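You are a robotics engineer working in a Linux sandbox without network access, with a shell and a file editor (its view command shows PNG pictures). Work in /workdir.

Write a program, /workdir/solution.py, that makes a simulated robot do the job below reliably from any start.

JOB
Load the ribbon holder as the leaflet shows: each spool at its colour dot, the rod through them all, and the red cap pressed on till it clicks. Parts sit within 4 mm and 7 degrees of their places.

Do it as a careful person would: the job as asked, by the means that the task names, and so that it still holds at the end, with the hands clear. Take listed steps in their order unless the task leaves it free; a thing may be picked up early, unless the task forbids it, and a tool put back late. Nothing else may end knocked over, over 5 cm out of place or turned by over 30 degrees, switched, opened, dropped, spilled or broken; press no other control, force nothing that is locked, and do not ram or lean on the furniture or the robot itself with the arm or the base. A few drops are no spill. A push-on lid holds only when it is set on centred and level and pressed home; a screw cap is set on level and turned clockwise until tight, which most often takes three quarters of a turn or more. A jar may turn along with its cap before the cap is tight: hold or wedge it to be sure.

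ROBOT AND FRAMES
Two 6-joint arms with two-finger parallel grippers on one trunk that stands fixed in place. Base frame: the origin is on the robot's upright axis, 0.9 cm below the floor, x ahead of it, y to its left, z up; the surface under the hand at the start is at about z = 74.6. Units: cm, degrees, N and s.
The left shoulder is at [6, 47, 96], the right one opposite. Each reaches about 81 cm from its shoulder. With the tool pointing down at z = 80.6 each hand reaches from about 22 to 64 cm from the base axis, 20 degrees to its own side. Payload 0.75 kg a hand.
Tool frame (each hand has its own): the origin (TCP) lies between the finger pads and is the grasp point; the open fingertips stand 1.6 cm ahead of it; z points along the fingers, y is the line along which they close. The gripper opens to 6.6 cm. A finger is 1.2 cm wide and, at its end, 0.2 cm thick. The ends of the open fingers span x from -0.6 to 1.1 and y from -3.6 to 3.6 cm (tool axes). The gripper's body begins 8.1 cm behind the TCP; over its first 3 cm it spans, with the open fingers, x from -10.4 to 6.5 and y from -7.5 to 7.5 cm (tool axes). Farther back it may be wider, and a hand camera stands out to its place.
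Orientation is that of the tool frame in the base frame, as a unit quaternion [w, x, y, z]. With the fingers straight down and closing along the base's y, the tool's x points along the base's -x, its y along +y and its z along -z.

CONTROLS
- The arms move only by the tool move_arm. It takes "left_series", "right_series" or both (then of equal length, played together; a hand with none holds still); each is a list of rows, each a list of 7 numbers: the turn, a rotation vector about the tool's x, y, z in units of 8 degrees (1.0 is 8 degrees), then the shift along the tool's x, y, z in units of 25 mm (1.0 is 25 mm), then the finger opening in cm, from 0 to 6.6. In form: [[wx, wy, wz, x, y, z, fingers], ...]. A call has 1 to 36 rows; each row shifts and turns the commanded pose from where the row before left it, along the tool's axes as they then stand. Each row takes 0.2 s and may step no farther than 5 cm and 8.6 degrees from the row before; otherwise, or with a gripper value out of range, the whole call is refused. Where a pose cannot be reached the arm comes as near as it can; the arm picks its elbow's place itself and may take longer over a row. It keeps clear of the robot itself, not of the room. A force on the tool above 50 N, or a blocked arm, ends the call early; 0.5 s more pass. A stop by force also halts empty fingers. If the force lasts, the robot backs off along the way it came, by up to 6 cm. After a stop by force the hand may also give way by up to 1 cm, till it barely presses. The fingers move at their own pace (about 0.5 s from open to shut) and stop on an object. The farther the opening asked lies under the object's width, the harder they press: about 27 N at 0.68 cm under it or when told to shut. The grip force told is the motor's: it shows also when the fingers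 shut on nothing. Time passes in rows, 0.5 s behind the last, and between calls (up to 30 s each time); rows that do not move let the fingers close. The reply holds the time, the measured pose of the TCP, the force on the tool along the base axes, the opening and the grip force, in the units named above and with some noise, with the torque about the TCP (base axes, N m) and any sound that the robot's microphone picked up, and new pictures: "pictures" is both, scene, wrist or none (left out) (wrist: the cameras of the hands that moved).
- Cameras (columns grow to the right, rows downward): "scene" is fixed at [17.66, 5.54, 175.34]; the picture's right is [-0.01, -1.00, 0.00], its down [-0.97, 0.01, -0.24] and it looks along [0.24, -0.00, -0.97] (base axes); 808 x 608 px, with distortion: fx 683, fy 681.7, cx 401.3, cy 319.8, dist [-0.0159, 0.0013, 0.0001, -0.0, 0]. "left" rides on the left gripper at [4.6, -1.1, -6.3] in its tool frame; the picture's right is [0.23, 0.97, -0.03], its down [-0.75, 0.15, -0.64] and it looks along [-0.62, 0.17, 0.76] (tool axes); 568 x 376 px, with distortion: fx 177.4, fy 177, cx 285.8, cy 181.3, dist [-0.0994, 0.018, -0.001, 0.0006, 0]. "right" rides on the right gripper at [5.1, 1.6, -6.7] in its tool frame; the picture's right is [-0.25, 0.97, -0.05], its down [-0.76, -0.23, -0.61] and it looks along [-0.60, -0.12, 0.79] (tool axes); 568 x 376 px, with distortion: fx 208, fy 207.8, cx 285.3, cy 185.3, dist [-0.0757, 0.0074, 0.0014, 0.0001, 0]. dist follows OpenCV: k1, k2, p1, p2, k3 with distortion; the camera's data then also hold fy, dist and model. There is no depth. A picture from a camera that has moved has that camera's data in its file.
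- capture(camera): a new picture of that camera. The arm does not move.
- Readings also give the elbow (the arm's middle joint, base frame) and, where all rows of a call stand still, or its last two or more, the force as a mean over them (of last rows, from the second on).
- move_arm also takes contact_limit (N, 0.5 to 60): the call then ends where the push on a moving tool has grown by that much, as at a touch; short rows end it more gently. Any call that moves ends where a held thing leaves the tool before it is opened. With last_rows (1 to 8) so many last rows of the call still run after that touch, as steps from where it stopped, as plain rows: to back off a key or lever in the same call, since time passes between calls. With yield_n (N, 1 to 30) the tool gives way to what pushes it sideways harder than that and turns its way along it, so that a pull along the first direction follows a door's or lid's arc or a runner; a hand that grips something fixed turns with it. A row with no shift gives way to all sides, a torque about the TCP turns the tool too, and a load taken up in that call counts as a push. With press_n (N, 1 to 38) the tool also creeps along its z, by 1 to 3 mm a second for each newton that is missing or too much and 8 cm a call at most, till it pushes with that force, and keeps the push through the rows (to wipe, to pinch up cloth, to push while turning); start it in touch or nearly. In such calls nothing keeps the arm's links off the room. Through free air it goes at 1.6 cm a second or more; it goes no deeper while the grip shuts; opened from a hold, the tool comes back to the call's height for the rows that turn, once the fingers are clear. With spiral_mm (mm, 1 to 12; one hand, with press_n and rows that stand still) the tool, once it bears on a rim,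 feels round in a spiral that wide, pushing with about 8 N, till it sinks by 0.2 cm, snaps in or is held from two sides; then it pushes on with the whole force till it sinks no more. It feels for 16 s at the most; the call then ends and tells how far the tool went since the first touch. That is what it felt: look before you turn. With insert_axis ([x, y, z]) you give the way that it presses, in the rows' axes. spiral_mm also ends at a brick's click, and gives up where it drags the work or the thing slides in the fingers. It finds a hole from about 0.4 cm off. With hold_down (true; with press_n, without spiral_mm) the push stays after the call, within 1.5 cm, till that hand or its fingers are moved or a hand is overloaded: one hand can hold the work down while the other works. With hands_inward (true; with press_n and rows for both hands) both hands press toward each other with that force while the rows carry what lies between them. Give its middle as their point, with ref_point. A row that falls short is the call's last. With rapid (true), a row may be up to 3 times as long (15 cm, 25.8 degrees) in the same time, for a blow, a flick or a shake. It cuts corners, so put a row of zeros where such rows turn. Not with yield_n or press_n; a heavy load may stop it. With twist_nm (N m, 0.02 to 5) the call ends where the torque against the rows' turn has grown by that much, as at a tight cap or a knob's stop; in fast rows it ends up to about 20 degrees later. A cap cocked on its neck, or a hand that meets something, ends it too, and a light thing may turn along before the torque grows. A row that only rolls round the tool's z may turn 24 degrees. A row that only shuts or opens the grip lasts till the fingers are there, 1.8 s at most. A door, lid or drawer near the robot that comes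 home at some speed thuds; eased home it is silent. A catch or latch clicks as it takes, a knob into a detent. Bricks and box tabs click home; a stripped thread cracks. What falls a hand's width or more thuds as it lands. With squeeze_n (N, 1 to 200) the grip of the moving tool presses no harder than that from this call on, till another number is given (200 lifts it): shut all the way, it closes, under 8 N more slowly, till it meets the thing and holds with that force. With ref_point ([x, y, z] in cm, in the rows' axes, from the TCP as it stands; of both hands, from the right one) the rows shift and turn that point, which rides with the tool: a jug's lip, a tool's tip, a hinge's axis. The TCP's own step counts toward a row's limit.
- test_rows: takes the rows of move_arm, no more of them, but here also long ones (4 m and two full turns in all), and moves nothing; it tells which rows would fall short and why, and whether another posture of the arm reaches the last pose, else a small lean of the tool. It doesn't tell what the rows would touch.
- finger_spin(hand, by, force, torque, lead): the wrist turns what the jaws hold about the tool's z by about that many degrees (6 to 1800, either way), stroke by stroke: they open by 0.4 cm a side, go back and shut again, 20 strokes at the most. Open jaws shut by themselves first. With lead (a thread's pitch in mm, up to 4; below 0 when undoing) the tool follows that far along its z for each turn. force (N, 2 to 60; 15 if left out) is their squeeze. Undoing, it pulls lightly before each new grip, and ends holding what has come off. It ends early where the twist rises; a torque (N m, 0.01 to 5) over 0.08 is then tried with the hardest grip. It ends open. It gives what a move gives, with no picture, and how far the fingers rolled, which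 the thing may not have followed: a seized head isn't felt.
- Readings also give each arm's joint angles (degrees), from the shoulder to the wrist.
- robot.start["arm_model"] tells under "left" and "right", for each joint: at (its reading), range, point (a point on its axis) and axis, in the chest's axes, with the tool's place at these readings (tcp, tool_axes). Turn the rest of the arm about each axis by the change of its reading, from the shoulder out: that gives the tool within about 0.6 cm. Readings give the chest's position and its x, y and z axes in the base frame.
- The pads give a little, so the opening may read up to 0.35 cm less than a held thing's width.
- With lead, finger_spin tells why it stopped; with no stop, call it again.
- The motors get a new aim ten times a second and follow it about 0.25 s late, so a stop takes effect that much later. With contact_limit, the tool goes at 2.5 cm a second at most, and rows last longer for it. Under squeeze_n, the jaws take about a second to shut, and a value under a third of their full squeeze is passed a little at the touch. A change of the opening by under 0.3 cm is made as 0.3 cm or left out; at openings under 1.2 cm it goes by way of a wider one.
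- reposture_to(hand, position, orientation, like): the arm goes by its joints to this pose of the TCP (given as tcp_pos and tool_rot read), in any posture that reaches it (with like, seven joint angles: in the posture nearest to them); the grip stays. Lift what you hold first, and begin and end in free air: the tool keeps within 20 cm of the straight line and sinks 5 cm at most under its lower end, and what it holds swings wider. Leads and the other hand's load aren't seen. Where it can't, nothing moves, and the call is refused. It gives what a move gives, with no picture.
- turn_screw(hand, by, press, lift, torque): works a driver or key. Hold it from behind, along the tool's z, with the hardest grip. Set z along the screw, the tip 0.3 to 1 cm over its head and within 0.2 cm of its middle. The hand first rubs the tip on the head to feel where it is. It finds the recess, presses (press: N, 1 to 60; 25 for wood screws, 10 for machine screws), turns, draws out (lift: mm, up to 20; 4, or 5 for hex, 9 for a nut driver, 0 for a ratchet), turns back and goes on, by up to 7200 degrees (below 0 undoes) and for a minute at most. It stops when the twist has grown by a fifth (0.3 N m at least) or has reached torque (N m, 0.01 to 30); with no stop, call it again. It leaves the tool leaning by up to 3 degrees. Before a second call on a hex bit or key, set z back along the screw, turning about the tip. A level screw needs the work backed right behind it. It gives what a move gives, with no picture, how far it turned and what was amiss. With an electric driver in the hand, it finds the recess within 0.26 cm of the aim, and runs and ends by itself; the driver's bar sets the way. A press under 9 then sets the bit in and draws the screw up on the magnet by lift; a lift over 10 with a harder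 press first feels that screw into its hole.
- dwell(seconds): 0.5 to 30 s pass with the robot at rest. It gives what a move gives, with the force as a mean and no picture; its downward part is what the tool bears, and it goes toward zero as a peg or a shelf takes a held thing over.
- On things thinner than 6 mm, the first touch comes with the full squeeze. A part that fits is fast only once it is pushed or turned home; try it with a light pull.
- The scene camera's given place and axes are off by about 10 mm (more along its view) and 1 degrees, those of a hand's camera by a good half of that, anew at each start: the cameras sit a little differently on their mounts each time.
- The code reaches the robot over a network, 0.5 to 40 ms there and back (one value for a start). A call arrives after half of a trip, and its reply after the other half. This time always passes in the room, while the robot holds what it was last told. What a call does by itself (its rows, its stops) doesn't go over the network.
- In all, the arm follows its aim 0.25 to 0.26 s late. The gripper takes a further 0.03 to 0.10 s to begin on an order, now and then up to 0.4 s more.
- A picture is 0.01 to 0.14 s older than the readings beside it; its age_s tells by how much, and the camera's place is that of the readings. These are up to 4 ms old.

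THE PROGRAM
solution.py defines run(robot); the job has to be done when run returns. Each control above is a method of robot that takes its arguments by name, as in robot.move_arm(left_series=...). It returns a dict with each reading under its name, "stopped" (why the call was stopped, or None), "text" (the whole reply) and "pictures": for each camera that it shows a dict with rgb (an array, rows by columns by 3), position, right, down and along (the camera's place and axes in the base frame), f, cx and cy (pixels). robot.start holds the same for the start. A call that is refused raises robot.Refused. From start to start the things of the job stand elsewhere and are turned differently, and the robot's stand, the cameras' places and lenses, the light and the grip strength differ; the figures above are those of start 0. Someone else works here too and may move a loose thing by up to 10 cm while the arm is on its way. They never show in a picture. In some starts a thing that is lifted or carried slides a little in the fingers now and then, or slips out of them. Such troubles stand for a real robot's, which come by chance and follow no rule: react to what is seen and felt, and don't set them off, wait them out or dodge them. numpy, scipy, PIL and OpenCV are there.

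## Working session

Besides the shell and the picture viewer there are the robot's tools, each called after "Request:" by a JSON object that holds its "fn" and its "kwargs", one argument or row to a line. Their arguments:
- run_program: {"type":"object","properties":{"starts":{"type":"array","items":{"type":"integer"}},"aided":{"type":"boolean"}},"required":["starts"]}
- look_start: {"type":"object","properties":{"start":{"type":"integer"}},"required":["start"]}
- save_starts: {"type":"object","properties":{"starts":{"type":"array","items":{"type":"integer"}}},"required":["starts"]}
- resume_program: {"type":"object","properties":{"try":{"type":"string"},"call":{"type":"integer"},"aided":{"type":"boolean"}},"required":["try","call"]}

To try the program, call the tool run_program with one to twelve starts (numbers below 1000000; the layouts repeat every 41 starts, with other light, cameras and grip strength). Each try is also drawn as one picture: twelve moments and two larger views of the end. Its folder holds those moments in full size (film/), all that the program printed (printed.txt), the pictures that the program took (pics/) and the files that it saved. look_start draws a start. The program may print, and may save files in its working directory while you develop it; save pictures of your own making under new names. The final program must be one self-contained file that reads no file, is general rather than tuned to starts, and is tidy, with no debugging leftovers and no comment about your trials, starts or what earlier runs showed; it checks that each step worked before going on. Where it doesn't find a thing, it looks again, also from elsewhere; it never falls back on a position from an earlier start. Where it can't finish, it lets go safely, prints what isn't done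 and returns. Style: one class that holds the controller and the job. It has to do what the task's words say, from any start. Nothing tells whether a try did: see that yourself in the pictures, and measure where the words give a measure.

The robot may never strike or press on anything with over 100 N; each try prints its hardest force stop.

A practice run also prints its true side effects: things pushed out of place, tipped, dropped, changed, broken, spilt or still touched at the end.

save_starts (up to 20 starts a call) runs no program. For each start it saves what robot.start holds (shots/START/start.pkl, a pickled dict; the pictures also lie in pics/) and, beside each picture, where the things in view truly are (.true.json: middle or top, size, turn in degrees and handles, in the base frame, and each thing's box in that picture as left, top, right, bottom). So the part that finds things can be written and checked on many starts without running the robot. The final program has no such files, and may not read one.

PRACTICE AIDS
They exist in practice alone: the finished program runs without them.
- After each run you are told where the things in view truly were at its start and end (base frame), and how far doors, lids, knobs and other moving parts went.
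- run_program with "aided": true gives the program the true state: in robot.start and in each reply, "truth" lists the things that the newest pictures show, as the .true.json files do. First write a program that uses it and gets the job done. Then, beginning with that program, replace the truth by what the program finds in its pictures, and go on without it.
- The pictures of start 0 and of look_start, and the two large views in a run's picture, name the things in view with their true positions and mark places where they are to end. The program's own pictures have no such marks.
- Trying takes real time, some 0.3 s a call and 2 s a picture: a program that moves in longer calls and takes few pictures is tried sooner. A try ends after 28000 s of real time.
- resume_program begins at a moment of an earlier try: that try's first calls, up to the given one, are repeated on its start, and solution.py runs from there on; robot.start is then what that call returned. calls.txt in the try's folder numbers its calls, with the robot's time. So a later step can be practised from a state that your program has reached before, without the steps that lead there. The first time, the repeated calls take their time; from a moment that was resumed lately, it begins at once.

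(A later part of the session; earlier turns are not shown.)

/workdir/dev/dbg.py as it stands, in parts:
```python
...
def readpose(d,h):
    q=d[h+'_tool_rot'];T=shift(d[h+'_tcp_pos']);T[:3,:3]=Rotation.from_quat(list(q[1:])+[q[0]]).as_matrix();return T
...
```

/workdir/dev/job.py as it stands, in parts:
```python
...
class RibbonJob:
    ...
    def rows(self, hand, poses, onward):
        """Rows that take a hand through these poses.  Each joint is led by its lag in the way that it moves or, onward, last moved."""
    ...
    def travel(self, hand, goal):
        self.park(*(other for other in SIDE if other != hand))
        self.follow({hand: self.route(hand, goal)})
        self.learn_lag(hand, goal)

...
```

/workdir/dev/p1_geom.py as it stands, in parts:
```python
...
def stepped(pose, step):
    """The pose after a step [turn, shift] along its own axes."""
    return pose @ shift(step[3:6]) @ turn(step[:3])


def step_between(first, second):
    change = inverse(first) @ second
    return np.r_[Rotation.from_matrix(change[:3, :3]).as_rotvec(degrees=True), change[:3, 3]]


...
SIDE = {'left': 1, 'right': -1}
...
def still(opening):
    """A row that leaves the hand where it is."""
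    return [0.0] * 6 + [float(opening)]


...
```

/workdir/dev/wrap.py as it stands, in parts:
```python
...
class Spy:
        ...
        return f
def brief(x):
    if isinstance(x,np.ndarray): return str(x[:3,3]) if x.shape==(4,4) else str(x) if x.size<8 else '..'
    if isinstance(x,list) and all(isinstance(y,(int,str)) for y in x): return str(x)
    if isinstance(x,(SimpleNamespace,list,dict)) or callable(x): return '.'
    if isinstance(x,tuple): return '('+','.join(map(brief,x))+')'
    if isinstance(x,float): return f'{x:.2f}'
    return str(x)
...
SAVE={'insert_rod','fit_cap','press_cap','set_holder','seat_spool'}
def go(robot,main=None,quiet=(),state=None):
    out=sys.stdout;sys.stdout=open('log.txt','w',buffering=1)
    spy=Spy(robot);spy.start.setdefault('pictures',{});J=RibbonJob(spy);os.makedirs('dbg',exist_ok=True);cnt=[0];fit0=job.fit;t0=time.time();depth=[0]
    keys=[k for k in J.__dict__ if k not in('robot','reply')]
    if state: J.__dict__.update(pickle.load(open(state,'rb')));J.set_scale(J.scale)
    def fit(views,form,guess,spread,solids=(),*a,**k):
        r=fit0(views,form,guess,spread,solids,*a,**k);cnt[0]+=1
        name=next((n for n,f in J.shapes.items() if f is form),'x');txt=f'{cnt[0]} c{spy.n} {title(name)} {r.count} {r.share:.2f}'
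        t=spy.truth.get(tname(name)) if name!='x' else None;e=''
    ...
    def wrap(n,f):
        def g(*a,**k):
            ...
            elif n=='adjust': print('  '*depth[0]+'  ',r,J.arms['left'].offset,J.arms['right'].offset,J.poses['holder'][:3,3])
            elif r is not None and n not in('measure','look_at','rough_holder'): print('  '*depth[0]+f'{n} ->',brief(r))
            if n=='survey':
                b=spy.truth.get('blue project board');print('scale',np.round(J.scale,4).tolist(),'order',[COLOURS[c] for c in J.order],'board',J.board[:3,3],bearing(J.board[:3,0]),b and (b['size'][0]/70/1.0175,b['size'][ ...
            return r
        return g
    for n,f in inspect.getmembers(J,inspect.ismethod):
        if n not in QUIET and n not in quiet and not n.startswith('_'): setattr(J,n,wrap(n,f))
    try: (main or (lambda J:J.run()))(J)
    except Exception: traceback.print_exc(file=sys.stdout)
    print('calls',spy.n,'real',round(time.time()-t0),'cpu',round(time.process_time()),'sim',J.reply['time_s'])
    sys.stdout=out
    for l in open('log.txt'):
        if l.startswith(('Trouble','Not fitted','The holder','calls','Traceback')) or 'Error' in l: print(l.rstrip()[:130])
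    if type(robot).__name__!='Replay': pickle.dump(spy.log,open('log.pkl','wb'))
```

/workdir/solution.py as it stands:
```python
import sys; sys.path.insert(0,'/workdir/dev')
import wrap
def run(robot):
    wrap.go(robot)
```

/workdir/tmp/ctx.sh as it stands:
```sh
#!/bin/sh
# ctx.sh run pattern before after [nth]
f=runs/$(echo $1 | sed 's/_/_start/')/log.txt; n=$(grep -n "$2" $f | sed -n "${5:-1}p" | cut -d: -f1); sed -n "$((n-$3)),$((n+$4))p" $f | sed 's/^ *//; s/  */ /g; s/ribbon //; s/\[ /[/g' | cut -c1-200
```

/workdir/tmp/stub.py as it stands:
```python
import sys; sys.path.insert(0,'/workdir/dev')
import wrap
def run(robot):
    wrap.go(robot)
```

Request:
{"fn": "run_program", "kwargs": {
  "starts": [9,20,18,21,23,24,26],
  "aided": true
}}

```text
start 9: the program ran to its end; ended at 814 s after 357 calls; force stops 0; side effects: none; picture: runs/015_start9/film.png
truly, at the start (base frame, cm): ribbon holder middle [51.8, -8.6, 73.2], turned -84.0 degrees; red ribbon spool middle [54.5, -23.3, 71.4], turned 133.0 degrees; black ribbon spool middle [39.5, -15.6, 71.4], turned -141.0 degrees; yellow ribbon spool middle [61.8, 30.5, 71.4], turned -74.0 degrees; green ribbon spool middle [66.5, -16.6, 71.4], turned 34.0 degrees; blue ribbon spool middle [68.9, 19.6, 71.4], turned -115.0 degrees; ribbon rod middle [43.9, 15.5, 72.3], turned 0.0 degrees; rod end cap middle [43.3, -10.6, 71.9], turned 0.0 degrees; blue project board middle [53.7, -2.1, 71.0], turned -90.0 degrees
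truly, at the end (base frame, cm): ribbon holder middle [50.7, 1.2, 73.2], turned -90.0 degrees; red ribbon spool middle [50.7, 6.3, 74.1], turned 180.0 degrees; black ribbon spool middle [50.7, 3.7, 74.2], turned 180.0 degrees; yellow ribbon spool middle [50.6, 1.1, 74.1], turned 0.0 degrees; green ribbon spool middle [50.6, -1.3, 74.1], turned 0.0 degrees; blue ribbon spool middle [50.6, -4.0, 74.1], turned 0.0 degrees; ribbon rod middle [50.7, 1.5, 74.1], turned 0.0 degrees; rod end cap middle [50.6, -7.2, 74.1], turned 0.0 degrees
The holder is loaded.
calls 357 real 744 cpu 41 sim 814.5

start 20: the program ran to its end; ended at 805 s after 366 calls; force stops 0; side effects: none; picture: runs/015_start20/film.png
truly, at the start (base frame, cm): ribbon holder middle [48.7, -4.6, 81.7], turned 1.0 degrees; red ribbon spool middle [33.0, -14.7, 79.7], turned -45.0 degrees; green ribbon spool middle [52.0, -27.0, 79.7], turned -149.0 degrees; blue ribbon spool middle [34.6, -26.2, 79.7], turned -82.0 degrees; yellow ribbon spool middle [57.0, 16.0, 79.7], turned -113.0 degrees; black ribbon spool middle [55.2, 30.3, 79.7], turned -12.0 degrees; ribbon rod middle [36.4, 21.3, 80.8], turned 174.0 degrees; rod end cap middle [33.3, -4.1, 80.4], turned -6.0 degrees; blue project board middle [45.1, 3.1, 79.5], turned -96.0 degrees; leaflet middle [71.1, 0.5, 91.4], turned -96.0 degrees
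truly, at the end (base frame, cm): ribbon holder middle [45.6, -4.9, 81.7], turned -91.0 degrees; red ribbon spool middle [45.7, 0.1, 82.7], turned -1.0 degrees; green ribbon spool middle [45.7, -2.4, 82.7], turned 179.0 degrees; blue ribbon spool middle [45.6, -4.9, 82.7], turned 179.0 degrees; yellow ribbon spool middle [45.6, -7.4, 82.7], turned -1.0 degrees; black ribbon spool middle [45.5, -9.9, 82.7], turned 179.0 degrees; ribbon rod middle [45.6, -4.6, 82.8], turned -1.0 degrees; rod end cap middle [45.5, -13.2, 82.8], turned 179.0 degrees
Trouble: stopped in row 4 (right hand): the held thing left the tool; the commanded pose is now the measured one.
Trouble: the blue spool is not where it was.
The holder is loaded.
calls 366 real 764 cpu 39 sim 805.5

start 18: the program ran to its end; ended at 767 s after 376 calls; force stops 0; side effects: none; picture: runs/015_start18/film.png
truly, at the start (base frame, cm): ribbon holder middle [46.3, -8.6, 82.8], turned -165.0 degrees; red ribbon spool middle [55.1, 20.7, 81.0], turned 92.0 degrees; black ribbon spool middle [64.4, -15.5, 81.0], turned -36.0 degrees; yellow ribbon spool middle [61.7, 7.3, 81.0], turned 4.0 degrees; blue ribbon spool middle [43.9, -22.4, 81.0], turned 14.0 degrees; green ribbon spool middle [62.7, -40.7, 81.0], turned 135.0 degrees; ribbon rod middle [40.1, 7.9, 81.9], turned 6.0 degrees; rod end cap middle [42.4, -17.6, 81.5], turned 6.0 degrees; blue project board middle [51.7, -8.2, 80.6], turned -84.0 degrees
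truly, at the end (base frame, cm): ribbon holder middle [48.3, -1.5, 82.8], turned -92.0 degrees; red ribbon spool middle [48.5, 3.5, 83.7], turned 178.0 degrees; black ribbon spool middle [48.4, 0.9, 83.7], turned 178.0 degrees; yellow ribbon spool middle [48.3, -1.6, 83.7], turned 178.0 degrees; blue ribbon spool middle [48.3, -4.0, 83.7], turned -2.0 degrees; green ribbon spool middle [48.2, -6.6, 83.7], turned -2.0 degrees; ribbon rod middle [48.3, -1.1, 83.7], turned -2.0 degrees; rod end cap middle [48.1, -9.7, 83.7], turned 178.0 degrees
The holder is loaded.
calls 376 real 766 cpu 36 sim 767.3

start 21: the program ran to its end; ended at 795 s after 384 calls; force stops 0; side effects: none; picture: runs/015_start21/film.png
truly, at the start (base frame, cm): ribbon holder middle [41.1, 3.2, 77.8], turned -143.0 degrees; red ribbon spool middle [47.4, -21.0, 76.0], turned 124.0 degrees; black ribbon spool middle [49.1, 12.4, 76.0], turned -102.0 degrees; green ribbon spool middle [47.7, 31.9, 76.0], turned 147.0 degrees; blue ribbon spool middle [42.9, -34.5, 76.0], turned 12.0 degrees; yellow ribbon spool middle [36.7, -16.3, 76.0], turned -29.0 degrees; ribbon rod middle [29.1, 15.6, 77.0], turned -3.0 degrees; rod end cap middle [27.4, -10.4, 76.5], turned -3.0 degrees; blue project board middle [38.3, -2.4, 75.7], turned -93.0 degrees; leaflet middle [67.6, -8.0, 87.6], turned -95.0 degrees
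truly, at the end (base frame, cm): ribbon holder middle [41.9, 3.2, 77.8], turned -90.0 degrees; red ribbon spool middle [41.9, 8.3, 78.8], turned 180.0 degrees; black ribbon spool middle [41.9, 5.7, 78.8], turned 0.0 degrees; green ribbon spool middle [41.9, 3.2, 78.8], turned 180.0 degrees; blue ribbon spool middle [41.9, 0.7, 78.8], turned 0.0 degrees; yellow ribbon spool middle [41.9, -1.8, 78.8], turned 0.0 degrees; ribbon rod middle [41.9, 3.4, 78.8], turned 0.0 degrees; rod end cap middle [41.9, -5.3, 78.8], turned 0.0 degrees
The holder is loaded.
calls 384 real 786 cpu 36 sim 794.9

start 23: the program ran to its end; ended at 943 s after 428 calls; force stops 0; side effects: none; picture: runs/015_start23/film.png
truly, at the start (base frame, cm): ribbon holder middle [50.5, 0.1, 76.8], turned -102.0 degrees; red ribbon spool middle [54.9, -18.2, 74.8], turned 32.0 degrees; yellow ribbon spool middle [39.4, -22.6, 74.8], turned -14.0 degrees; black ribbon spool middle [53.2, -36.1, 74.8], turned -166.0 degrees; blue ribbon spool middle [52.8, 15.4, 74.8], turned -127.0 degrees; green ribbon spool middle [51.6, 22.0, 74.8], turned 161.0 degrees; ribbon rod middle [37.2, 11.3, 75.9], turned -178.0 degrees; rod end cap middle [37.6, -13.2, 75.4], turned 2.0 degrees; blue project board middle [47.8, -4.8, 74.6], turned -88.0 degrees
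truly, at the end (base frame, cm): ribbon holder middle [43.8, 0.6, 76.8], turned -89.0 degrees; red ribbon spool middle [43.7, 5.4, 77.7], turned 1.0 degrees; yellow ribbon spool middle [43.7, 2.9, 77.7], turned -179.0 degrees; black ribbon spool middle [43.7, 0.5, 77.7], turned 1.0 degrees; blue ribbon spool middle [43.8, -1.8, 77.7], turned 1.0 degrees; green ribbon spool middle [43.8, -4.3, 77.7], turned 1.0 degrees; ribbon rod middle [43.8, 0.9, 77.7], turned 1.0 degrees; rod end cap middle [43.8, -7.3, 77.7], turned -179.0 degrees
Trouble: the views of the holder disagree.
The holder is loaded.
calls 428 real 826 cpu 43 sim 943.0

start 24: the program ran to its end; ended at 779 s after 352 calls; force stops 0; side effects: none; picture: runs/015_start24/film.png
truly, at the start (base frame, cm): ribbon holder middle [34.6, 5.4, 72.6], turned -115.0 degrees; red ribbon spool middle [42.9, 18.5, 70.6], turned -53.0 degrees; blue ribbon spool middle [28.4, -15.6, 70.6], turned 56.0 degrees; green ribbon spool middle [29.4, -23.1, 70.6], turned 169.0 degrees; black ribbon spool middle [38.0, 32.8, 70.6], turned -158.0 degrees; yellow ribbon spool middle [35.9, -18.3, 70.6], turned -93.0 degrees; ribbon rod middle [24.3, 21.4, 71.7], turned -1.0 degrees; rod end cap middle [23.6, -3.0, 71.2], turned -1.0 degrees; blue project board middle [34.2, 4.9, 70.4], turned -91.0 degrees; leaflet middle [61.9, 5.0, 82.3], turned -89.0 degrees
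truly, at the end (base frame, cm): ribbon holder middle [37.4, 2.8, 72.6], turned -93.0 degrees; red ribbon spool middle [37.6, 7.6, 73.5], turned 177.0 degrees; blue ribbon spool middle [37.5, 5.2, 73.5], turned 177.0 degrees; green ribbon spool middle [37.4, 2.8, 73.5], turned -3.0 degrees; black ribbon spool middle [37.3, 0.5, 73.5], turned 177.0 degrees; yellow ribbon spool middle [37.2, -2.0, 73.5], turned -3.0 degrees; ribbon rod middle [37.4, 3.1, 73.5], turned -3.0 degrees; rod end cap middle [37.1, -5.0, 73.5], turned -3.0 degrees
The holder is loaded.
calls 352 real 727 cpu 34 sim 778.8

start 26: the program ran to its end; ended at 778 s after 361 calls; force stops 0; side effects: none; picture: runs/015_start26/film.png
truly, at the start (base frame, cm): ribbon holder middle [41.0, -11.8, 74.0], turned 21.0 degrees; red ribbon spool middle [38.9, -44.9, 72.0], turned 14.0 degrees; yellow ribbon spool middle [34.3, -24.8, 72.0], turned 48.0 degrees; blue ribbon spool middle [51.1, -29.3, 72.0], turned -14.0 degrees; green ribbon spool middle [40.0, 22.5, 72.0], turned -79.0 degrees; black ribbon spool middle [48.2, 6.4, 72.0], turned -75.0 degrees; ribbon rod middle [27.2, 5.0, 73.1], turned -173.0 degrees; rod end cap middle [29.6, -19.8, 72.6], turned 7.0 degrees; blue project board middle [39.5, -10.4, 71.7], turned -83.0 degrees; leaflet middle [65.3, -7.3, 83.6], turned -83.0 degrees
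truly, at the end (base frame, cm): ribbon holder middle [35.3, -5.8, 74.0], turned -92.0 degrees; red ribbon spool middle [35.5, -0.9, 75.0], turned 178.0 degrees; yellow ribbon spool middle [35.4, -3.4, 75.0], turned 178.0 degrees; blue ribbon spool middle [35.3, -5.9, 75.0], turned 178.0 degrees; green ribbon spool middle [35.2, -8.2, 75.0], turned 178.0 degrees; ribbon rod middle [35.3, -5.6, 75.0], turned -3.0 degrees
Trouble: the black spool is not where it was.
The holder is loaded.
calls 361 real 728 cpu 35 sim 778.1
```

```bash
cd /workdir && sh tmp/ctx.sh 015_20 RAISED 9 12 1 | cut -c1-170; echo; sh tmp/ctx.sh 015_20 RAISED 4 0 2 | cut -c1-170; echo; grep -m3 "~\[" runs/015_start23/log.txt;  sh tmp/ctx.sh 015_26 RAISED 4 0 1 | cut -c1-170; rm -f tmp/v.png; ls runs/015_start26/pics | tail -2; cp runs/015_start26/pics/$(ls runs/015_start26/pics | grep png | tail -1) tmp/v.png
```

```text
fit 48 c46 holder 187 0.98 at [48.89 -4.23 78.66] ax 1.6/0.4 d [0.11 -0.22 -0.03 0.01 0.01 -0. ] err [0.19 0.37 0.04] true yaw 1.0 tilt 0
[46] slide(right,[42.32 -5.96 84.4 ],0.50) ..47 miss [0.03 0.02 0.07] [0.15 -0.04 0.14] F [-6.0, -6.5, 1.6]
[47] slide(right,[42.3 -4.84 83.4 ],0.50) ..48 miss [0.06 0.07 0.01] [0.22 -0.04 -0.01] F [-6.3, -5.8, 2.9]
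[48] open_to(right,0,0.40) -> 0.97
[49] put_down(right,[45.71 4.94 83.62])
~[50] holder [48.8, -4.5, 81.7] -> [48.1, -4.8, 83.3] yaw 2.0 tilt 2
[49] slide(right,[42.3 -4.84 86.4 ]) ..50 miss [-0.57 -0.08 -1.03] [1.69 -1.12 0.28] F [2.7, 2.6, -10.1]
~[51] holder [48.1, -4.8, 83.3] -> [47.3, -4.8, 81.7] yaw 2.0 tilt 0
[51] !! stopped in row 4 (right hand): the held thing left the tool; the commanded pose is now the measured one {'stopped in row 4 (right hand)': 'the held thing left the
RAISED stopped in row 4 (right hand): the held thing left the tool; the commanded pose is now the measured one in travel
Trouble: stopped in row 4 (right hand): the held thing left the tool; the commanded pose is now the measured one.
[51] work()
[51] release(right)
[51] open_to(right,1.60,0.31) -> 1.6
[52] slide(right,[41.75 -6.15 93.6 ]) ..53 miss [-0.04 -0.18 -0.08] [0.26 -0.38 -0.1 ] F [-1.1, -0.4, -5.1]
[53] missing()
[53] find(holder)
[53] look_at(right,[48.56 -3.86 80.84],20)
[53] travel(right,[51.88 -11.8 88.34]) ..54 miss [0.22 -0.03 0.12] [-0.45 0.7 0.42] F [-0.1, 0.7, 2.7]
fit 49 c55 holder 22 0.09 at [49.8 -4.06 84.61] ax 6.8/4.9 d [-0.06 -0.07 -1.89 1.18 -0.37 -0.31] err [2.5 0.74 5.99] true yaw 2.0 tilt 0
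fit 50 c55 holder 236 0.91 at [47.4 -4.5 78.61] ax 2.3/0.1 d [0.06 -0.13 1.1 0.53 -0.04 -0.23] err [0.1 0.3 -0.01] true yaw 2.0 tilt 0
find -> .

[133] pick(right,2,.,[34.77 -25.94 80.7 ])
[133] travel(right,[31.84 -23.48 85.32]) ..134 miss [0.49 0.17 0.19] [-0.95 -1.31 0.44] F [0.7, 0.6, 3.1]
~[135] blue spool [34.6, -26.2, 79.7] -> [40.8, -26.1, 79.7] yaw -86.0 tilt 0
fit 82 c135 blue spool 15 0.10 at [35.66 -24.89 80.19] ax -37.9/89.5 d [-0. -4.9 -0.09 0.69 1.38 0.15] err [-5.14 1.21 0.49] true yaw -86.0 tilt 0
RAISED the blue spool is not where it was in pick

      ~[11] ribbon holder [50.5, 0.1, 76.8] -> [57.0, -4.5, 76.8] yaw -101.0 tilt 0
      ~[97] ribbon holder [57.0, -4.6, 76.8] -> [56.1, -5.2, 77.7] yaw -101.0 tilt 3
      ~[98] ribbon holder [56.1, -5.2, 77.7] -> [43.6, 0.1, 78.1] yaw -89.0 tilt 2
~[89] black spool [48.2, 6.5, 72.0] -> [45.2, 1.7, 72.0] yaw -69.0 tilt 0
[88] travel(left,[47.3 10.15 77.61]) ..89 miss [-0.01 -0.04 0.14] [0.39 -0.28 0.07] F [-6.0, 2.8, 5.0]
~[90] black spool [45.2, 1.7, 72.0] -> [43.5, -1.0, 72.0] yaw -69.0 tilt 0
fit 61 c90 black spool 12 0.08 at [47.44 5.47 73.54] ax 161.5/84.9 d [0. -2.3 -3.96 1.29 -1.48 0.07] err [3.94 6.47 1.54] true yaw -69.0 tilt 0
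RAISED the black spool is not where it was in pick
405_right.json
405_right.png
```

View /workdir/tmp/v.png

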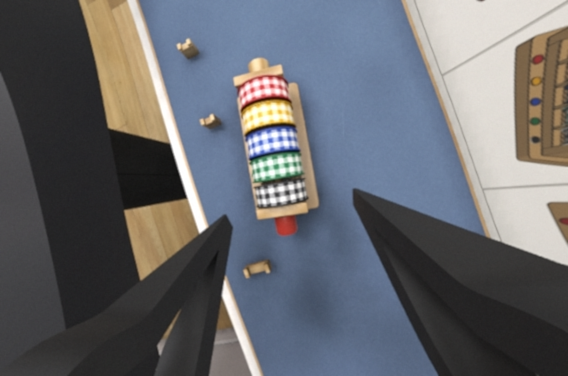

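```bash
cd /workdir && python3 - <<'E'
s=open('dev/wrap.py').read()
s=s.replace('''def brief(x):''','''class Dropper:
    """Test rig: lets chosen loads fall in mid-carry and reports it like a slip."""
    def __init__(s,r,seed):
        s.r=r;s.start=r.start;s.Refused=r.Refused;s.cmd={h:readpose(r.start,h) for h in SIDE};s.rng=g=np.random.default_rng(seed);s.J=None;s.armed=None
        c=g.permutation(5);s.todo={int(c[0]):1,int(c[1]):int(g.integers(1,3)),ROD:1,CAP:int(g.integers(1,3))}
    def capture(s,**k): return s.r.capture(**k)
    def send(s,**k):
        d=s.r.move_arm(**k)
        for h in SIDE:
            for row in k.get(h+'_series',[]): s.cmd[h]=stepped(s.cmd[h],np.array(row[:6])*np.repeat([8,2.5],3))
            if d['stopped'] and h+'_series' in k: s.cmd[h]=readpose(d,h)
        return d
    def move_arm(s,**k):
        h=s.armed
        if h is None or h+'_series' not in k: return s.send(**k)
        s.armed=None;rows=k[h+'_series'];rows=rows[:int(s.rng.integers(2,max(3,len(rows))))];w=rows[-1][6]
        print('DROP',h,s.J.arms[h].load,len(rows),'of',len(k[h+'_series']))
        s.send(**{h+'_series':rows+[still(min(w+2.6,6.6))]});d=s.send(**{h+'_series':[still(w)]*2})
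        s.send(**{h+'_series':[[*map(float,step_between(s.cmd[h],readpose(d,h))/np.repeat([8,2.5],3)),w]]})
        return {**d,'stopped':'test drop'}
def brief(x):''')
s=s.replace("def go(robot,main=None,quiet=(),state=None):","def go(robot,main=None,quiet=(),state=None,drops=False):\n    if drops: robot=Dropper(robot,int(os.getcwd().split('start')[-1]))")
s=s.replace("    try: (main or","""    if drops:
        robot.J=J;travel=J.travel
        def tr(h,g):
            n=J.arms[h].load
            if n in robot.todo:
                robot.todo[n]-=1
                if robot.todo[n]==0: robot.armed=h
            return travel(h,g)
        J.travel=tr
    try: (main or""")
open('dev/wrap.py','w').write(s)
E
sed 's/go(robot)/go(robot,drops=True)/' tmp/stub.py > tmp/stub_drop.py; cp tmp/stub_drop.py solution.py; cat solution.py; grep -n "def stepped" -A6 dev/p1_geom.py
```

```text
import sys; sys.path.insert(0,'/workdir/dev')
import wrap
def run(robot):
    wrap.go(robot,drops=True)
46:def stepped(pose, step):
47-    """The pose after a step [turn, shift] along its own axes."""
48-    return pose @ shift(step[3:6]) @ turn(step[:3])
49-
50-
51-def step_between(first, second):
52-    change = inverse(first) @ second
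```

Request:
{"fn": "run_program", "kwargs": {
  "starts": [28,30,33,34,38,54],
  "aided": true
}}

```text
start 28: the program ran to its end; ended at 1175 s after 515 calls; force stops 0; side effects: none; picture: runs/016_start28/film.png
truly, at the start (base frame, cm): ribbon holder middle [39.2, -3.9, 77.5], turned -178.0 degrees; red ribbon spool middle [46.8, -30.5, 75.4], turned -45.0 degrees; green ribbon spool middle [49.1, 27.3, 75.4], turned 132.0 degrees; blue ribbon spool middle [33.9, -31.7, 75.4], turned -147.0 degrees; yellow ribbon spool middle [52.8, 10.2, 75.4], turned 129.0 degrees; black ribbon spool middle [25.8, -26.3, 75.4], turned -2.0 degrees; ribbon rod middle [33.3, 12.8, 76.5], turned 175.0 degrees; rod end cap middle [30.4, -13.2, 76.0], turned -5.0 degrees; blue project board middle [42.2, -5.7, 75.1], turned -95.0 degrees; leaflet middle [69.2, -8.2, 87.0], turned -95.0 degrees
truly, at the end (base frame, cm): ribbon holder middle [41.0, -3.8, 77.5], turned -94.0 degrees; red ribbon spool middle [41.4, 1.3, 78.5], turned -4.0 degrees; green ribbon spool middle [41.2, -1.3, 78.5], turned 176.0 degrees; blue ribbon spool middle [41.0, -3.8, 78.5], turned 176.0 degrees; yellow ribbon spool middle [40.8, -6.4, 78.5], turned -4.0 degrees; black ribbon spool middle [40.6, -8.9, 78.5], turned 176.0 degrees; ribbon rod middle [41.0, -3.6, 78.5], turned -4.0 degrees
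Trouble: test drop.
Trouble: test drop.
Trouble: test drop.
Trouble: the rod is nowhere to be seen.
Trouble: test drop.
The holder is loaded.
calls 507 real 951 cpu 45 sim 1175.4

start 30: the program ran to its end; ended at 1181 s after 403 calls; force stops 0; side effects: rib red on the floor; picture: runs/016_start30/film.png
truly, at the start (base frame, cm): ribbon holder middle [50.3, 5.2, 77.4], turned -69.0 degrees; red ribbon spool middle [56.4, -14.5, 75.3], turned 26.0 degrees; black ribbon spool middle [54.5, 17.0, 75.3], turned 21.0 degrees; green ribbon spool middle [42.2, -28.1, 75.3], turned 135.0 degrees; yellow ribbon spool middle [51.5, 26.8, 75.3], turned 174.0 degrees; blue ribbon spool middle [38.1, -16.8, 75.3], turned 141.0 degrees; ribbon rod middle [33.8, 15.1, 76.5], turned 2.0 degrees; rod end cap middle [34.3, -9.8, 76.0], turned 2.0 degrees; blue project board middle [44.9, -1.2, 75.1], turned -88.0 degrees; leaflet middle [72.6, 1.2, 87.0], turned -88.0 degrees
truly, at the end (base frame, cm): ribbon holder middle [44.5, -0.1, 77.4], turned -92.0 degrees; black ribbon spool middle [54.5, 17.0, 75.3], turned 21.0 degrees; green ribbon spool middle [42.2, -28.1, 75.3], turned 135.0 degrees; yellow ribbon spool middle [51.5, 26.8, 75.3], turned 174.0 degrees; blue ribbon spool middle [38.1, -16.8, 75.3], turned 141.0 degrees; ribbon rod middle [33.8, 15.1, 76.5], turned 2.0 degrees; rod end cap middle [34.3, -9.8, 76.0], turned 2.0 degrees
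Trouble: test drop.
Trouble: the red spool is nowhere to be seen.
Trouble: the red spool is nowhere to be seen.
Trouble: the red spool is nowhere to be seen.
Trouble: the red spool is nowhere to be seen.
Trouble: the red spool is nowhere to be seen.
Trouble: the red spool is nowhere to be seen.
Trouble: the red spool is nowhere to be seen.
Trouble: the red spool is nowhere to be seen.
Trouble: the red spool is nowhere to be seen.
Trouble: the red spool is nowhere to be seen.
Trouble: the red spool is nowhere to be seen.
Not fitted: red spool, green spool, blue spool, yellow spool, black spool, rod, cap.
calls 401 real 787 cpu 73 sim 1181.3

start 33: the program ran to its end; ended at 660 s after 229 calls; force stops 0; side effects: rib black on the floor; picture: runs/016_start33/film.png
truly, at the start (base frame, cm): ribbon holder middle [37.6, -10.3, 73.4], turned -89.0 degrees; red ribbon spool middle [36.3, -33.1, 71.4], turned 168.0 degrees; green ribbon spool middle [41.3, -23.7, 71.4], turned -128.0 degrees; blue ribbon spool middle [47.6, 29.2, 71.4], turned 104.0 degrees; yellow ribbon spool middle [57.3, 20.6, 71.2], turned -47.0 degrees; black ribbon spool middle [27.6, -27.2, 71.4], turned 133.0 degrees; ribbon rod middle [28.0, 10.3, 72.5], turned -1.0 degrees; rod end cap middle [26.9, -15.4, 72.0], turned -1.0 degrees; blue project board middle [38.0, -7.3, 71.1], turned -91.0 degrees; leaflet middle [68.9, -8.0, 83.0], turned -82.0 degrees
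truly, at the end (base frame, cm): ribbon holder middle [35.4, -4.1, 73.4], turned -89.0 degrees; red ribbon spool middle [35.4, 0.9, 74.4], turned 1.0 degrees; green ribbon spool middle [41.7, -23.5, 71.4], turned -127.0 degrees; blue ribbon spool middle [47.6, 29.2, 71.4], turned 104.0 degrees; yellow ribbon spool middle [57.3, 20.6, 71.2], turned -47.0 degrees; ribbon rod middle [28.0, 10.3, 72.5], turned -1.0 degrees; rod end cap middle [26.9, -15.4, 72.0], turned -1.0 degrees
Trouble: test drop.
Trouble: test drop.
Trouble: stopped in row 29 (right hand): the arm was blocked (hand on something outside); the commanded pose is now the measured o
Trouble: stopped in row 30 (right hand): the arm was blocked; the commanded pose is now the measured one.
Trouble: stopped in row 29 (right hand): the arm was blocked; the commanded pose is now the measured one.
Trouble: stopped in row 29 (right hand): the arm was blocked; the commanded pose is now the measured one.
Trouble: stopped in row 31 (right hand): the arm was blocked; the commanded pose is now the measured one.
Trouble: stopped in row 29 (right hand): the arm was blocked; the commanded pose is now the measured one.
Trouble: stopped in row 29 (right hand): the arm was blocked; the commanded pose is now the measured one.
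Trouble: stopped in row 29 (right hand): the arm was blocked; the commanded pose is now the measured one.
Trouble: stopped in row 28 (right hand): the arm was blocked (hand on something outside); the commanded pose is now the measured o
Trouble: stopped in row 29 (right hand): the arm was blocked (hand on something outside); the commanded pose is now the measured o
Not fitted: green spool, blue spool, yellow spool, black spool, rod, cap.
calls 225 real 482 cpu 40 sim 659.5

start 34: the program ran to its end; ended at 828 s after 320 calls; force stops 0; side effects: none; picture: runs/016_start34/film.png
truly, at the start (base frame, cm): ribbon holder middle [44.2, -6.0, 81.5], turned 1.0 degrees; red ribbon spool middle [60.4, 7.3, 79.6], turned 16.0 degrees; black ribbon spool middle [35.3, -29.6, 79.6], turned -126.0 degrees; green ribbon spool middle [51.9, -29.5, 79.6], turned -26.0 degrees; yellow ribbon spool middle [39.9, -38.2, 79.6], turned -73.0 degrees; blue ribbon spool middle [57.5, 25.5, 79.6], turned -108.0 degrees; ribbon rod middle [39.9, 10.6, 80.6], turned -5.0 degrees; rod end cap middle [37.2, -15.3, 80.1], turned -5.0 degrees; blue project board middle [48.5, -7.7, 79.2], turned -95.0 degrees; leaflet middle [76.6, -5.7, 91.2], turned -95.0 degrees
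truly, at the end (base frame, cm): ribbon holder middle [46.4, -2.6, 81.5], turned -89.0 degrees; red ribbon spool middle [46.3, 2.4, 82.4], turned -179.0 degrees; black ribbon spool middle [46.4, -0.1, 82.4], turned -179.0 degrees; green ribbon spool middle [46.4, -2.6, 82.4], turned 1.0 degrees; yellow ribbon spool middle [46.5, -5.2, 82.4], turned -179.0 degrees; blue ribbon spool middle [46.5, -7.7, 82.4], turned 1.0 degrees; ribbon rod middle [61.2, 3.0, 78.9], turned -50.0 degrees
Trouble: the red spool is not where it was.
Trouble: test drop.
Trouble: test drop.
Trouble: test drop.
Trouble: the rod is out of reach.
Trouble: the rod is out of reach.
Trouble: the rod is out of reach.
Trouble: the rod is out of reach.
Trouble: the rod is out of reach.
Trouble: the rod is out of reach.
Trouble: the rod is out of reach.
Trouble: the rod is out of reach.
Not fitted: rod, cap.
calls 314 real 629 cpu 31 sim 827.5

start 38: the program ran to its end; ended at 864 s after 405 calls; force stops 0; side effects: none; picture: runs/016_start38/film.png
truly, at the start (base frame, cm): ribbon holder middle [42.0, -10.9, 73.9], turned -118.0 degrees; red ribbon spool middle [47.1, 21.0, 72.0], turned -37.0 degrees; green ribbon spool middle [55.1, 5.9, 72.0], turned -68.0 degrees; yellow ribbon spool middle [48.7, -21.5, 72.0], turned -36.0 degrees; black ribbon spool middle [27.0, -27.9, 72.0], turned 48.0 degrees; blue ribbon spool middle [34.7, -35.6, 72.0], turned 81.0 degrees; ribbon rod middle [33.6, 12.0, 73.1], turned -2.0 degrees; rod end cap middle [32.1, -13.3, 72.6], turned -2.0 degrees; blue project board middle [43.2, -5.5, 71.7], turned -92.0 degrees; leaflet middle [72.0, -8.4, 83.6], turned -94.0 degrees
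truly, at the end (base frame, cm): ribbon holder middle [40.7, -4.2, 73.9], turned -90.0 degrees; red ribbon spool middle [40.7, 0.8, 74.9], turned 0.0 degrees; green ribbon spool middle [40.7, -1.7, 74.9], turned 0.0 degrees; yellow ribbon spool middle [40.7, -4.2, 74.9], turned -180.0 degrees; black ribbon spool middle [40.7, -6.6, 74.9], turned -180.0 degrees; blue ribbon spool middle [40.7, -9.1, 74.9], turned -180.0 degrees; ribbon rod middle [40.7, -4.0, 74.9], turned -180.0 degrees; rod end cap middle [40.7, -12.4, 74.9], turned -180.0 degrees
Trouble: test drop.
Trouble: test drop.
Trouble: test drop.
Trouble: the holder is not where it was.
Trouble: test drop.
The holder is loaded.
calls 397 real 733 cpu 36 sim 864.3

start 54: the program ran to its end; ended at 912 s after 441 calls; force stops 0; side effects: none; picture: runs/016_start54/film.png
truly, at the start (base frame, cm): ribbon holder middle [46.8, -1.4, 83.4], turned -84.0 degrees; red ribbon spool middle [41.8, -26.3, 81.5], turned 17.0 degrees; black ribbon spool middle [52.1, 26.4, 81.5], turned 141.0 degrees; green ribbon spool middle [55.7, 7.4, 81.5], turned 151.0 degrees; yellow ribbon spool middle [51.4, -30.9, 81.5], turned 74.0 degrees; blue ribbon spool middle [58.1, -8.5, 81.5], turned 30.0 degrees; ribbon rod middle [34.6, 16.7, 82.5], turned -179.0 degrees; rod end cap middle [34.7, -7.9, 82.1], turned 1.0 degrees; blue project board middle [45.0, 0.4, 81.2], turned -89.0 degrees; leaflet middle [72.1, 2.6, 93.2], turned -87.0 degrees
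truly, at the end (base frame, cm): ribbon holder middle [47.0, -0.9, 83.4], turned -85.0 degrees; red ribbon spool middle [46.6, 3.9, 84.4], turned 5.0 degrees; black ribbon spool middle [46.8, 1.5, 84.4], turned -175.0 degrees; green ribbon spool middle [47.0, -0.9, 84.3], turned 5.0 degrees; yellow ribbon spool middle [52.4, -29.4, 81.5], turned 70.0 degrees; blue ribbon spool middle [45.9, -5.7, 85.4], turned 174.0 degrees; ribbon rod middle [34.6, 16.7, 82.5], turned -179.0 degrees; rod end cap middle [34.7, -7.9, 82.1], turned 1.0 degrees
Trouble: test drop.
Trouble: the blue spool is not where it was.
Trouble: test drop.
Trouble: something is in the way of the right hand.
Trouble: something is in the way of the right hand.
Trouble: something is in the way of the right hand.
Trouble: something is in the way of the right hand.
Trouble: something is in the way of the right hand.
Trouble: something is in the way of the right hand.
Trouble: something is in the way of the right hand.
Trouble: something is in the way of the right hand.
Trouble: something is in the way of the right hand.
Not fitted: yellow spool, rod, cap.
calls 437 real 791 cpu 36 sim 911.8
```

```bash
cd /workdir && ls && wc -l dev/p*.py && cat dev/p5_ctrl.py
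```

```text
dev
pics
runs
shots
solution.py
start0
tmp
  132 dev/p1_geom.py
  123 dev/p2_shapes.py
  194 dev/p3_vision.py
  110 dev/p4_spot.py
  199 dev/p5_ctrl.py
  140 dev/p6_look.py
  134 dev/p7_calib.py
  110 dev/p8_grip.py
  297 dev/p9_job.py
 1439 total
# ---------------------------------------------------------------- grips

def grip(place, heading, lean, width, between):
    """A way to hold a part: the tool's pose on it, with that place at `between` in the tool's frame."""
    return SimpleNamespace(pose=tool(place, heading, lean) @ shift(-np.array(between)), width=width)


def best_rating(*holds):
    """The best rating that one hand and grip has in all of these tables of holds."""
    return max((min(table[key][0] for table in holds) for key in set.intersection(*map(set, holds))), default=-1)


BETWEEN_PADS = np.array([0, 1, 0, 1, 0, 1])  # the turn and the shifts that shut fingers leave free
SPOOL_GRIPS = {hand: grip(-0.55 * side * X, 90 + 90 * side, -45, 2 * SPOOL_RADIUS, (0.3, 0, 0.6)) for hand, side in SIDE.items()}
KNOB_GRIP = grip(0 * X, 180, -35, 2 * KNOB_RADIUS, (0.4, 0, 1))
CAP_GRIP = grip(0 * X, 0, -35, 2 * CAP_RADIUS, (0.4, 0, 1))
END_GRIPS = [grip(0 * X, heading, 0, 2 * CAP_HALF, (0.35, 0, 0.75)) for heading in (90, -90)]  # between the posts of its rest
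DIVIDER_GRIPS = [grip((way * PITCH / 2 * np.sign(lean - 1), 0, 1.6), 90 - 90 * way, lean, 2 * DIVIDER_SIDE, (0.4, 0, 1.35))
                 for way, lean in product((1, -1), (-35, -20, 0, 15))]
WALL_GRIPS = [grip((end * (WALL_IN + WALL_OUT) / 2, 0, 4.8), heading, lean, WALL_OUT - WALL_IN, (0.3, 0, 0.3))
              for end, heading, lean in product((1, -1), (90, -90), (-48, -25, 10, 35))]
# Grips for laying a part elsewhere, and how it lies on the board with its middle at the origin.
MOVING_GRIPS = {
    HOLDER: DIVIDER_GRIPS + WALL_GRIPS,
    ROD: [grip(4.6 * X, heading, lean, 2 * ROD_RADIUS, (0.4, 0, 1)) for heading in (0, 180) for lean in (-30, 0, 25)],
    CAP: END_GRIPS + [grip(0 * X, heading, -45, 2 * CAP_RADIUS, (0.4, 0, 1)) for heading in (0, 180)],
    **dict.fromkeys(COLOURS, [grip(0.4 * way * X, 90 - 90 * way, lean, 2 * SPOOL_RADIUS, (0.3, 0, 0.6))
                              for way in (1, -1) for lean in (-45, -85, -120)])}
LYING = {HOLDER: np.eye(4), ROD: shift((KNOB_HALF - ROD_LENGTH / 2, 0, KNOB_RADIUS)) @ turn(2.4 * Y), CAP: shift((CAP_RADIUS + 0.1) * Z),
         **{colour: aimed(SPOOL_HALF * Z, Z, X) for colour in COLOURS}}

# ---------------------------------------------------------------- the job

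# How far each joint's command leads its reading after a move down and after a move up its range.
JOINT_LAG = np.array([[-0.3, -1.2, -0.25, -0.6, -0.9, -0.5], [0.3, 0.15, 0.7, 0.6, 0.0, 0.5]])
ATTEMPTS = 12
TRUNK = box((-30, -62, 70), (17, 62, 83.5)).solids


class RibbonJob:
    def __init__(self, robot):
        self.robot = robot
        self.reply = robot.start
        self.casts = {camera: board_hue(picture['rgb']) for camera, picture in robot.start['pictures'].items()}
        self.arms = {hand: SimpleNamespace(command=self.reading(hand), aim=self.reading(hand), opening=OPEN, offset=np.zeros(6),
                                           lag=JOINT_LAG.copy(), way=np.full(6, 0.5), mount=None, load=None, grip=None, source=None)
                     for hand in SIDE}
        self.scale = np.ones(3)
        self.board = None
        self.leaflet = []
        self.order = ()
        self.shapes = {}
        self.poses = {}
        self.fitted = set()
        self.snags = []
        self.clicked = False

    # ------------------------------------------------------------ motion

    def reading(self, hand):
        pose = shift(self.reply[hand + '_tcp_pos'])
        pose[:3, :3] = Rotation.from_quat(np.roll(self.reply[hand + '_tool_rot'], -1)).as_matrix()
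        return pose

    def corrected(self, hand, reading):
        return pose_of_joints(hand, joints_of_pose(hand, reading) + self.arms[hand].offset)

    def pose(self, hand):
        return self.corrected(hand, self.reading(hand))

    def width(self, hand):
        return self.reply[hand + '_gripper_width']

    def rows(self, hand, poses, onward):
        """Rows that take a hand through these poses.  Each joint is led by its lag in the way that it moves or, onward, last moved."""
        arm, rows = self.arms[hand], []
        for pose in poses:
            joints = joints_of_pose(hand, pose)
            if not onward:
                arm.way = np.clip(arm.way + (joints - joints_of_pose(hand, arm.aim)) / 0.05, 0, 1)
            command = pose_of_joints(hand, joints - arm.offset + arm.lag[0] + arm.way * (arm.lag[1] - arm.lag[0]))
            for between in line(arm.command, command, 4.5, 8.4):
                rows.append([*map(float, step_between(arm.command, between) / np.repeat([8, 2.5], 3)), float(arm.opening)])
                arm.command = between
            arm.aim = pose
        return rows

    def play(self, series, **options):
        """Plays rows of one hand or both, listening for the cap's click."""
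        self.reply = self.robot.move_arm(**{hand + '_series': rows for hand, rows in series.items()}, **options)
        self.clicked |= any(sound in str(self.reply.get('heard')) for sound in ('snap', 'click'))
        if self.reply['stopped']:
            for hand in series:
                arm = self.arms[hand]
                arm.command, arm.aim, arm.lag = self.reading(hand), self.pose(hand), JOINT_LAG.copy()
            raise RuntimeError(self.reply['stopped'])

    def follow(self, paths, onward=False):
        """Moves the hands along their paths, together."""
        series = {hand: self.rows(hand, poses, onward) for hand, poses in paths.items()}
        count = max(map(len, series.values()))
        for hand, rows in series.items():
            rows += [still(self.arms[hand].opening)] * (count - len(rows))
        for first in range(0, count, 36):
            self.play({hand: rows[first:first + 36] for hand, rows in series.items()})

    def slide(self, hand, goal, pace=1.0, onward=False):
        self.follow({hand: line(self.arms[hand].aim, goal, pace, 5 * pace)}, onward)

    def learn_lag(self, hand, goal, share=1.0, most=2):
        """Adds to the joints' lags by how much they have missed a goal."""
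        miss = joints_of_pose(hand, goal) - joints_of_pose(hand, self.pose(hand))
        self.arms[hand].lag = np.clip(self.arms[hand].lag + share * miss, JOINT_LAG - most, JOINT_LAG + most)

    def relax(self, *hands):
        """Ends the push of these hands where they stand."""
        for hand in hands:
            self.arms[hand].lag, self.arms[hand].way = JOINT_LAG.copy(), np.full(6, 0.5)
        self.follow({hand: [self.pose(hand)] for hand in hands}, onward=True)

    def check_free(self, hand, slack):
        if length((self.pose(hand) - self.arms[hand].aim)[:3, 3]) > slack:
            self.relax(hand)
            raise RuntimeError(f'something is in the way of the {hand} hand')

    def settle(self, hand, goal, back, tolerance=0.08, tries=3):
        """Brings a hand to a goal in free air, by runs from `back` that take up the friction of every joint.

        The tolerance is one figure, or one for each of the holder's axes.
        """
        joints = joints_of_pose(hand, goal)
        run = joints - joints_of_pose(hand, shift(back) @ goal)
        run += np.where(run < 0, -1, 1) * np.maximum([0.1, 0.1, 0.1, 0.3, 0.3, 0.5] - abs(run), 0)
        for count in range(tries):
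            self.follow({hand: [pose_of_joints(hand, joints - part * run) for part in (1, 1, 0.6, 0.3, 0.1, 0)]})
            self.check_free(hand, 1.5)
            self.learn_lag(hand, goal, 0.5 if count else 0.8)
            miss = (self.pose(hand) - goal)[:3, 3] @ self.poses[HOLDER][:3, :3]
            if length(miss / tolerance) < 1 and length(step_between(goal, self.pose(hand))[:3]) < 0.8:
                break

    def open_to(self, hand, opening, pace=0.5):
        arm = self.arms[hand]
        openings = np.linspace(arm.opening, opening, int(np.clip(abs(opening - arm.opening) / pace, 1, 30)) + 1)
        arm.opening = opening
        self.play({hand: list(map(still, [*openings[1:], opening]))})

    def hand_balls(self, hand, opening):
        """Balls (place in the tool's frame, radius) that stand for a hand, its camera and its load."""
        arm, half = self.arms[hand], opening / 2
        half_hand = np.array([[0.1, half + 0.15, 1.4, 0.2], [0.75, half + 0.15, 1.4, 0.2], [0.3, half + 0.4, 0, 0.6],
                              [0.2, half + 0.9, -1.8, 1.1], [0, half + 1.7, -4.5, 2], [2.3, 6.5, -9.2, 1.3], [-2.3, 6.5, -9.2, 1.3],
                              [0, 2.5, -11, 3.6], [-8.9, 1, -11.3, 2.1], [0, 0, -15, 4], [0, 0, -20, 4]])
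        balls = [half_hand, half_hand * [1, -1, 1, 1], [*carry(arm.mount, -Z), 1.3]]
        if arm.load is not None:
            edges = self.shapes[arm.load].edges[::12]
            balls.append(np.c_[carry(arm.grip, edges[:, :3]), edges[:, 9]])
        return np.vstack(balls)

    def clearance(self, hand, pose, solids, opening=OPEN):
        balls = self.hand_balls(hand, opening)
        return (distance(solids, carry(pose, balls[:, :3])) - balls[:, 3]).min()

    def solids(self, *without):
        """The trunk, the leaflet and the parts that were seen, but for those named and those in the hands."""
        without += tuple(arm.load for arm in self.arms.values())
        parts = [placed(self.shapes[name], pose) for name, pose in self.poses.items() if name not in without]
        return sum(parts, TRUNK + self.leaflet)

    def lifted(self, hand, pose):
        """The pose moved up until the hand clears all parts, and toward the robot until it clears the leaflet."""
        if self.board is None:
            return pose
        balls, level = self.hand_balls(hand, OPEN), self.board[2, 3] + (5.8 if self.arms[hand].load == HOLDER else 8.5)
        pose = shift(max(0, level - (carry(pose, balls[:, :3])[:, 2] - balls[:, 3]).min()) * Z) @ pose
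        pose = shift(-1.2 * max(0, 2 - self.clearance(hand, pose, self.leaflet)) * self.board[:3, 1]) @ pose
        while self.clearance(hand, pose, TRUNK) < 2:
            pose = shift(Z) @ pose
        return pose

    def route(self, hand, goal):
        start = self.arms[hand].aim
        first, last = (joints_of_pose(hand, self.lifted(hand, pose)) for pose in (start, goal))
        count = int(length((last - first) / [3.5, 3.5, 4.5, 9, 7, 9])) + 1
        across = [self.lifted(hand, pose_of_joints(hand, joints)) for joints in np.linspace(first, last, count + 1)]
        return line(start, across[0], 2.5, 8) + across[1:] + line(across[-1], goal, 2, 8)

    def travel(self, hand, goal):
        self.park(*(other for other in SIDE if other != hand))
        self.follow({hand: self.route(hand, goal)})
        self.learn_lag(hand, goal)

    def park(self, *hands):
        """Takes those of these hands that are empty out of the way."""
        goals = {hand: tool((32, 42 * SIDE[hand], 103), 45 * SIDE[hand], 0) for hand in hands if self.arms[hand].load is None}
        paths = {hand: self.route(hand, goal) for hand, goal in goals.items() if length(step_between(goal, self.arms[hand].aim)) > 1}
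        if paths:
            self.follow(paths)
```

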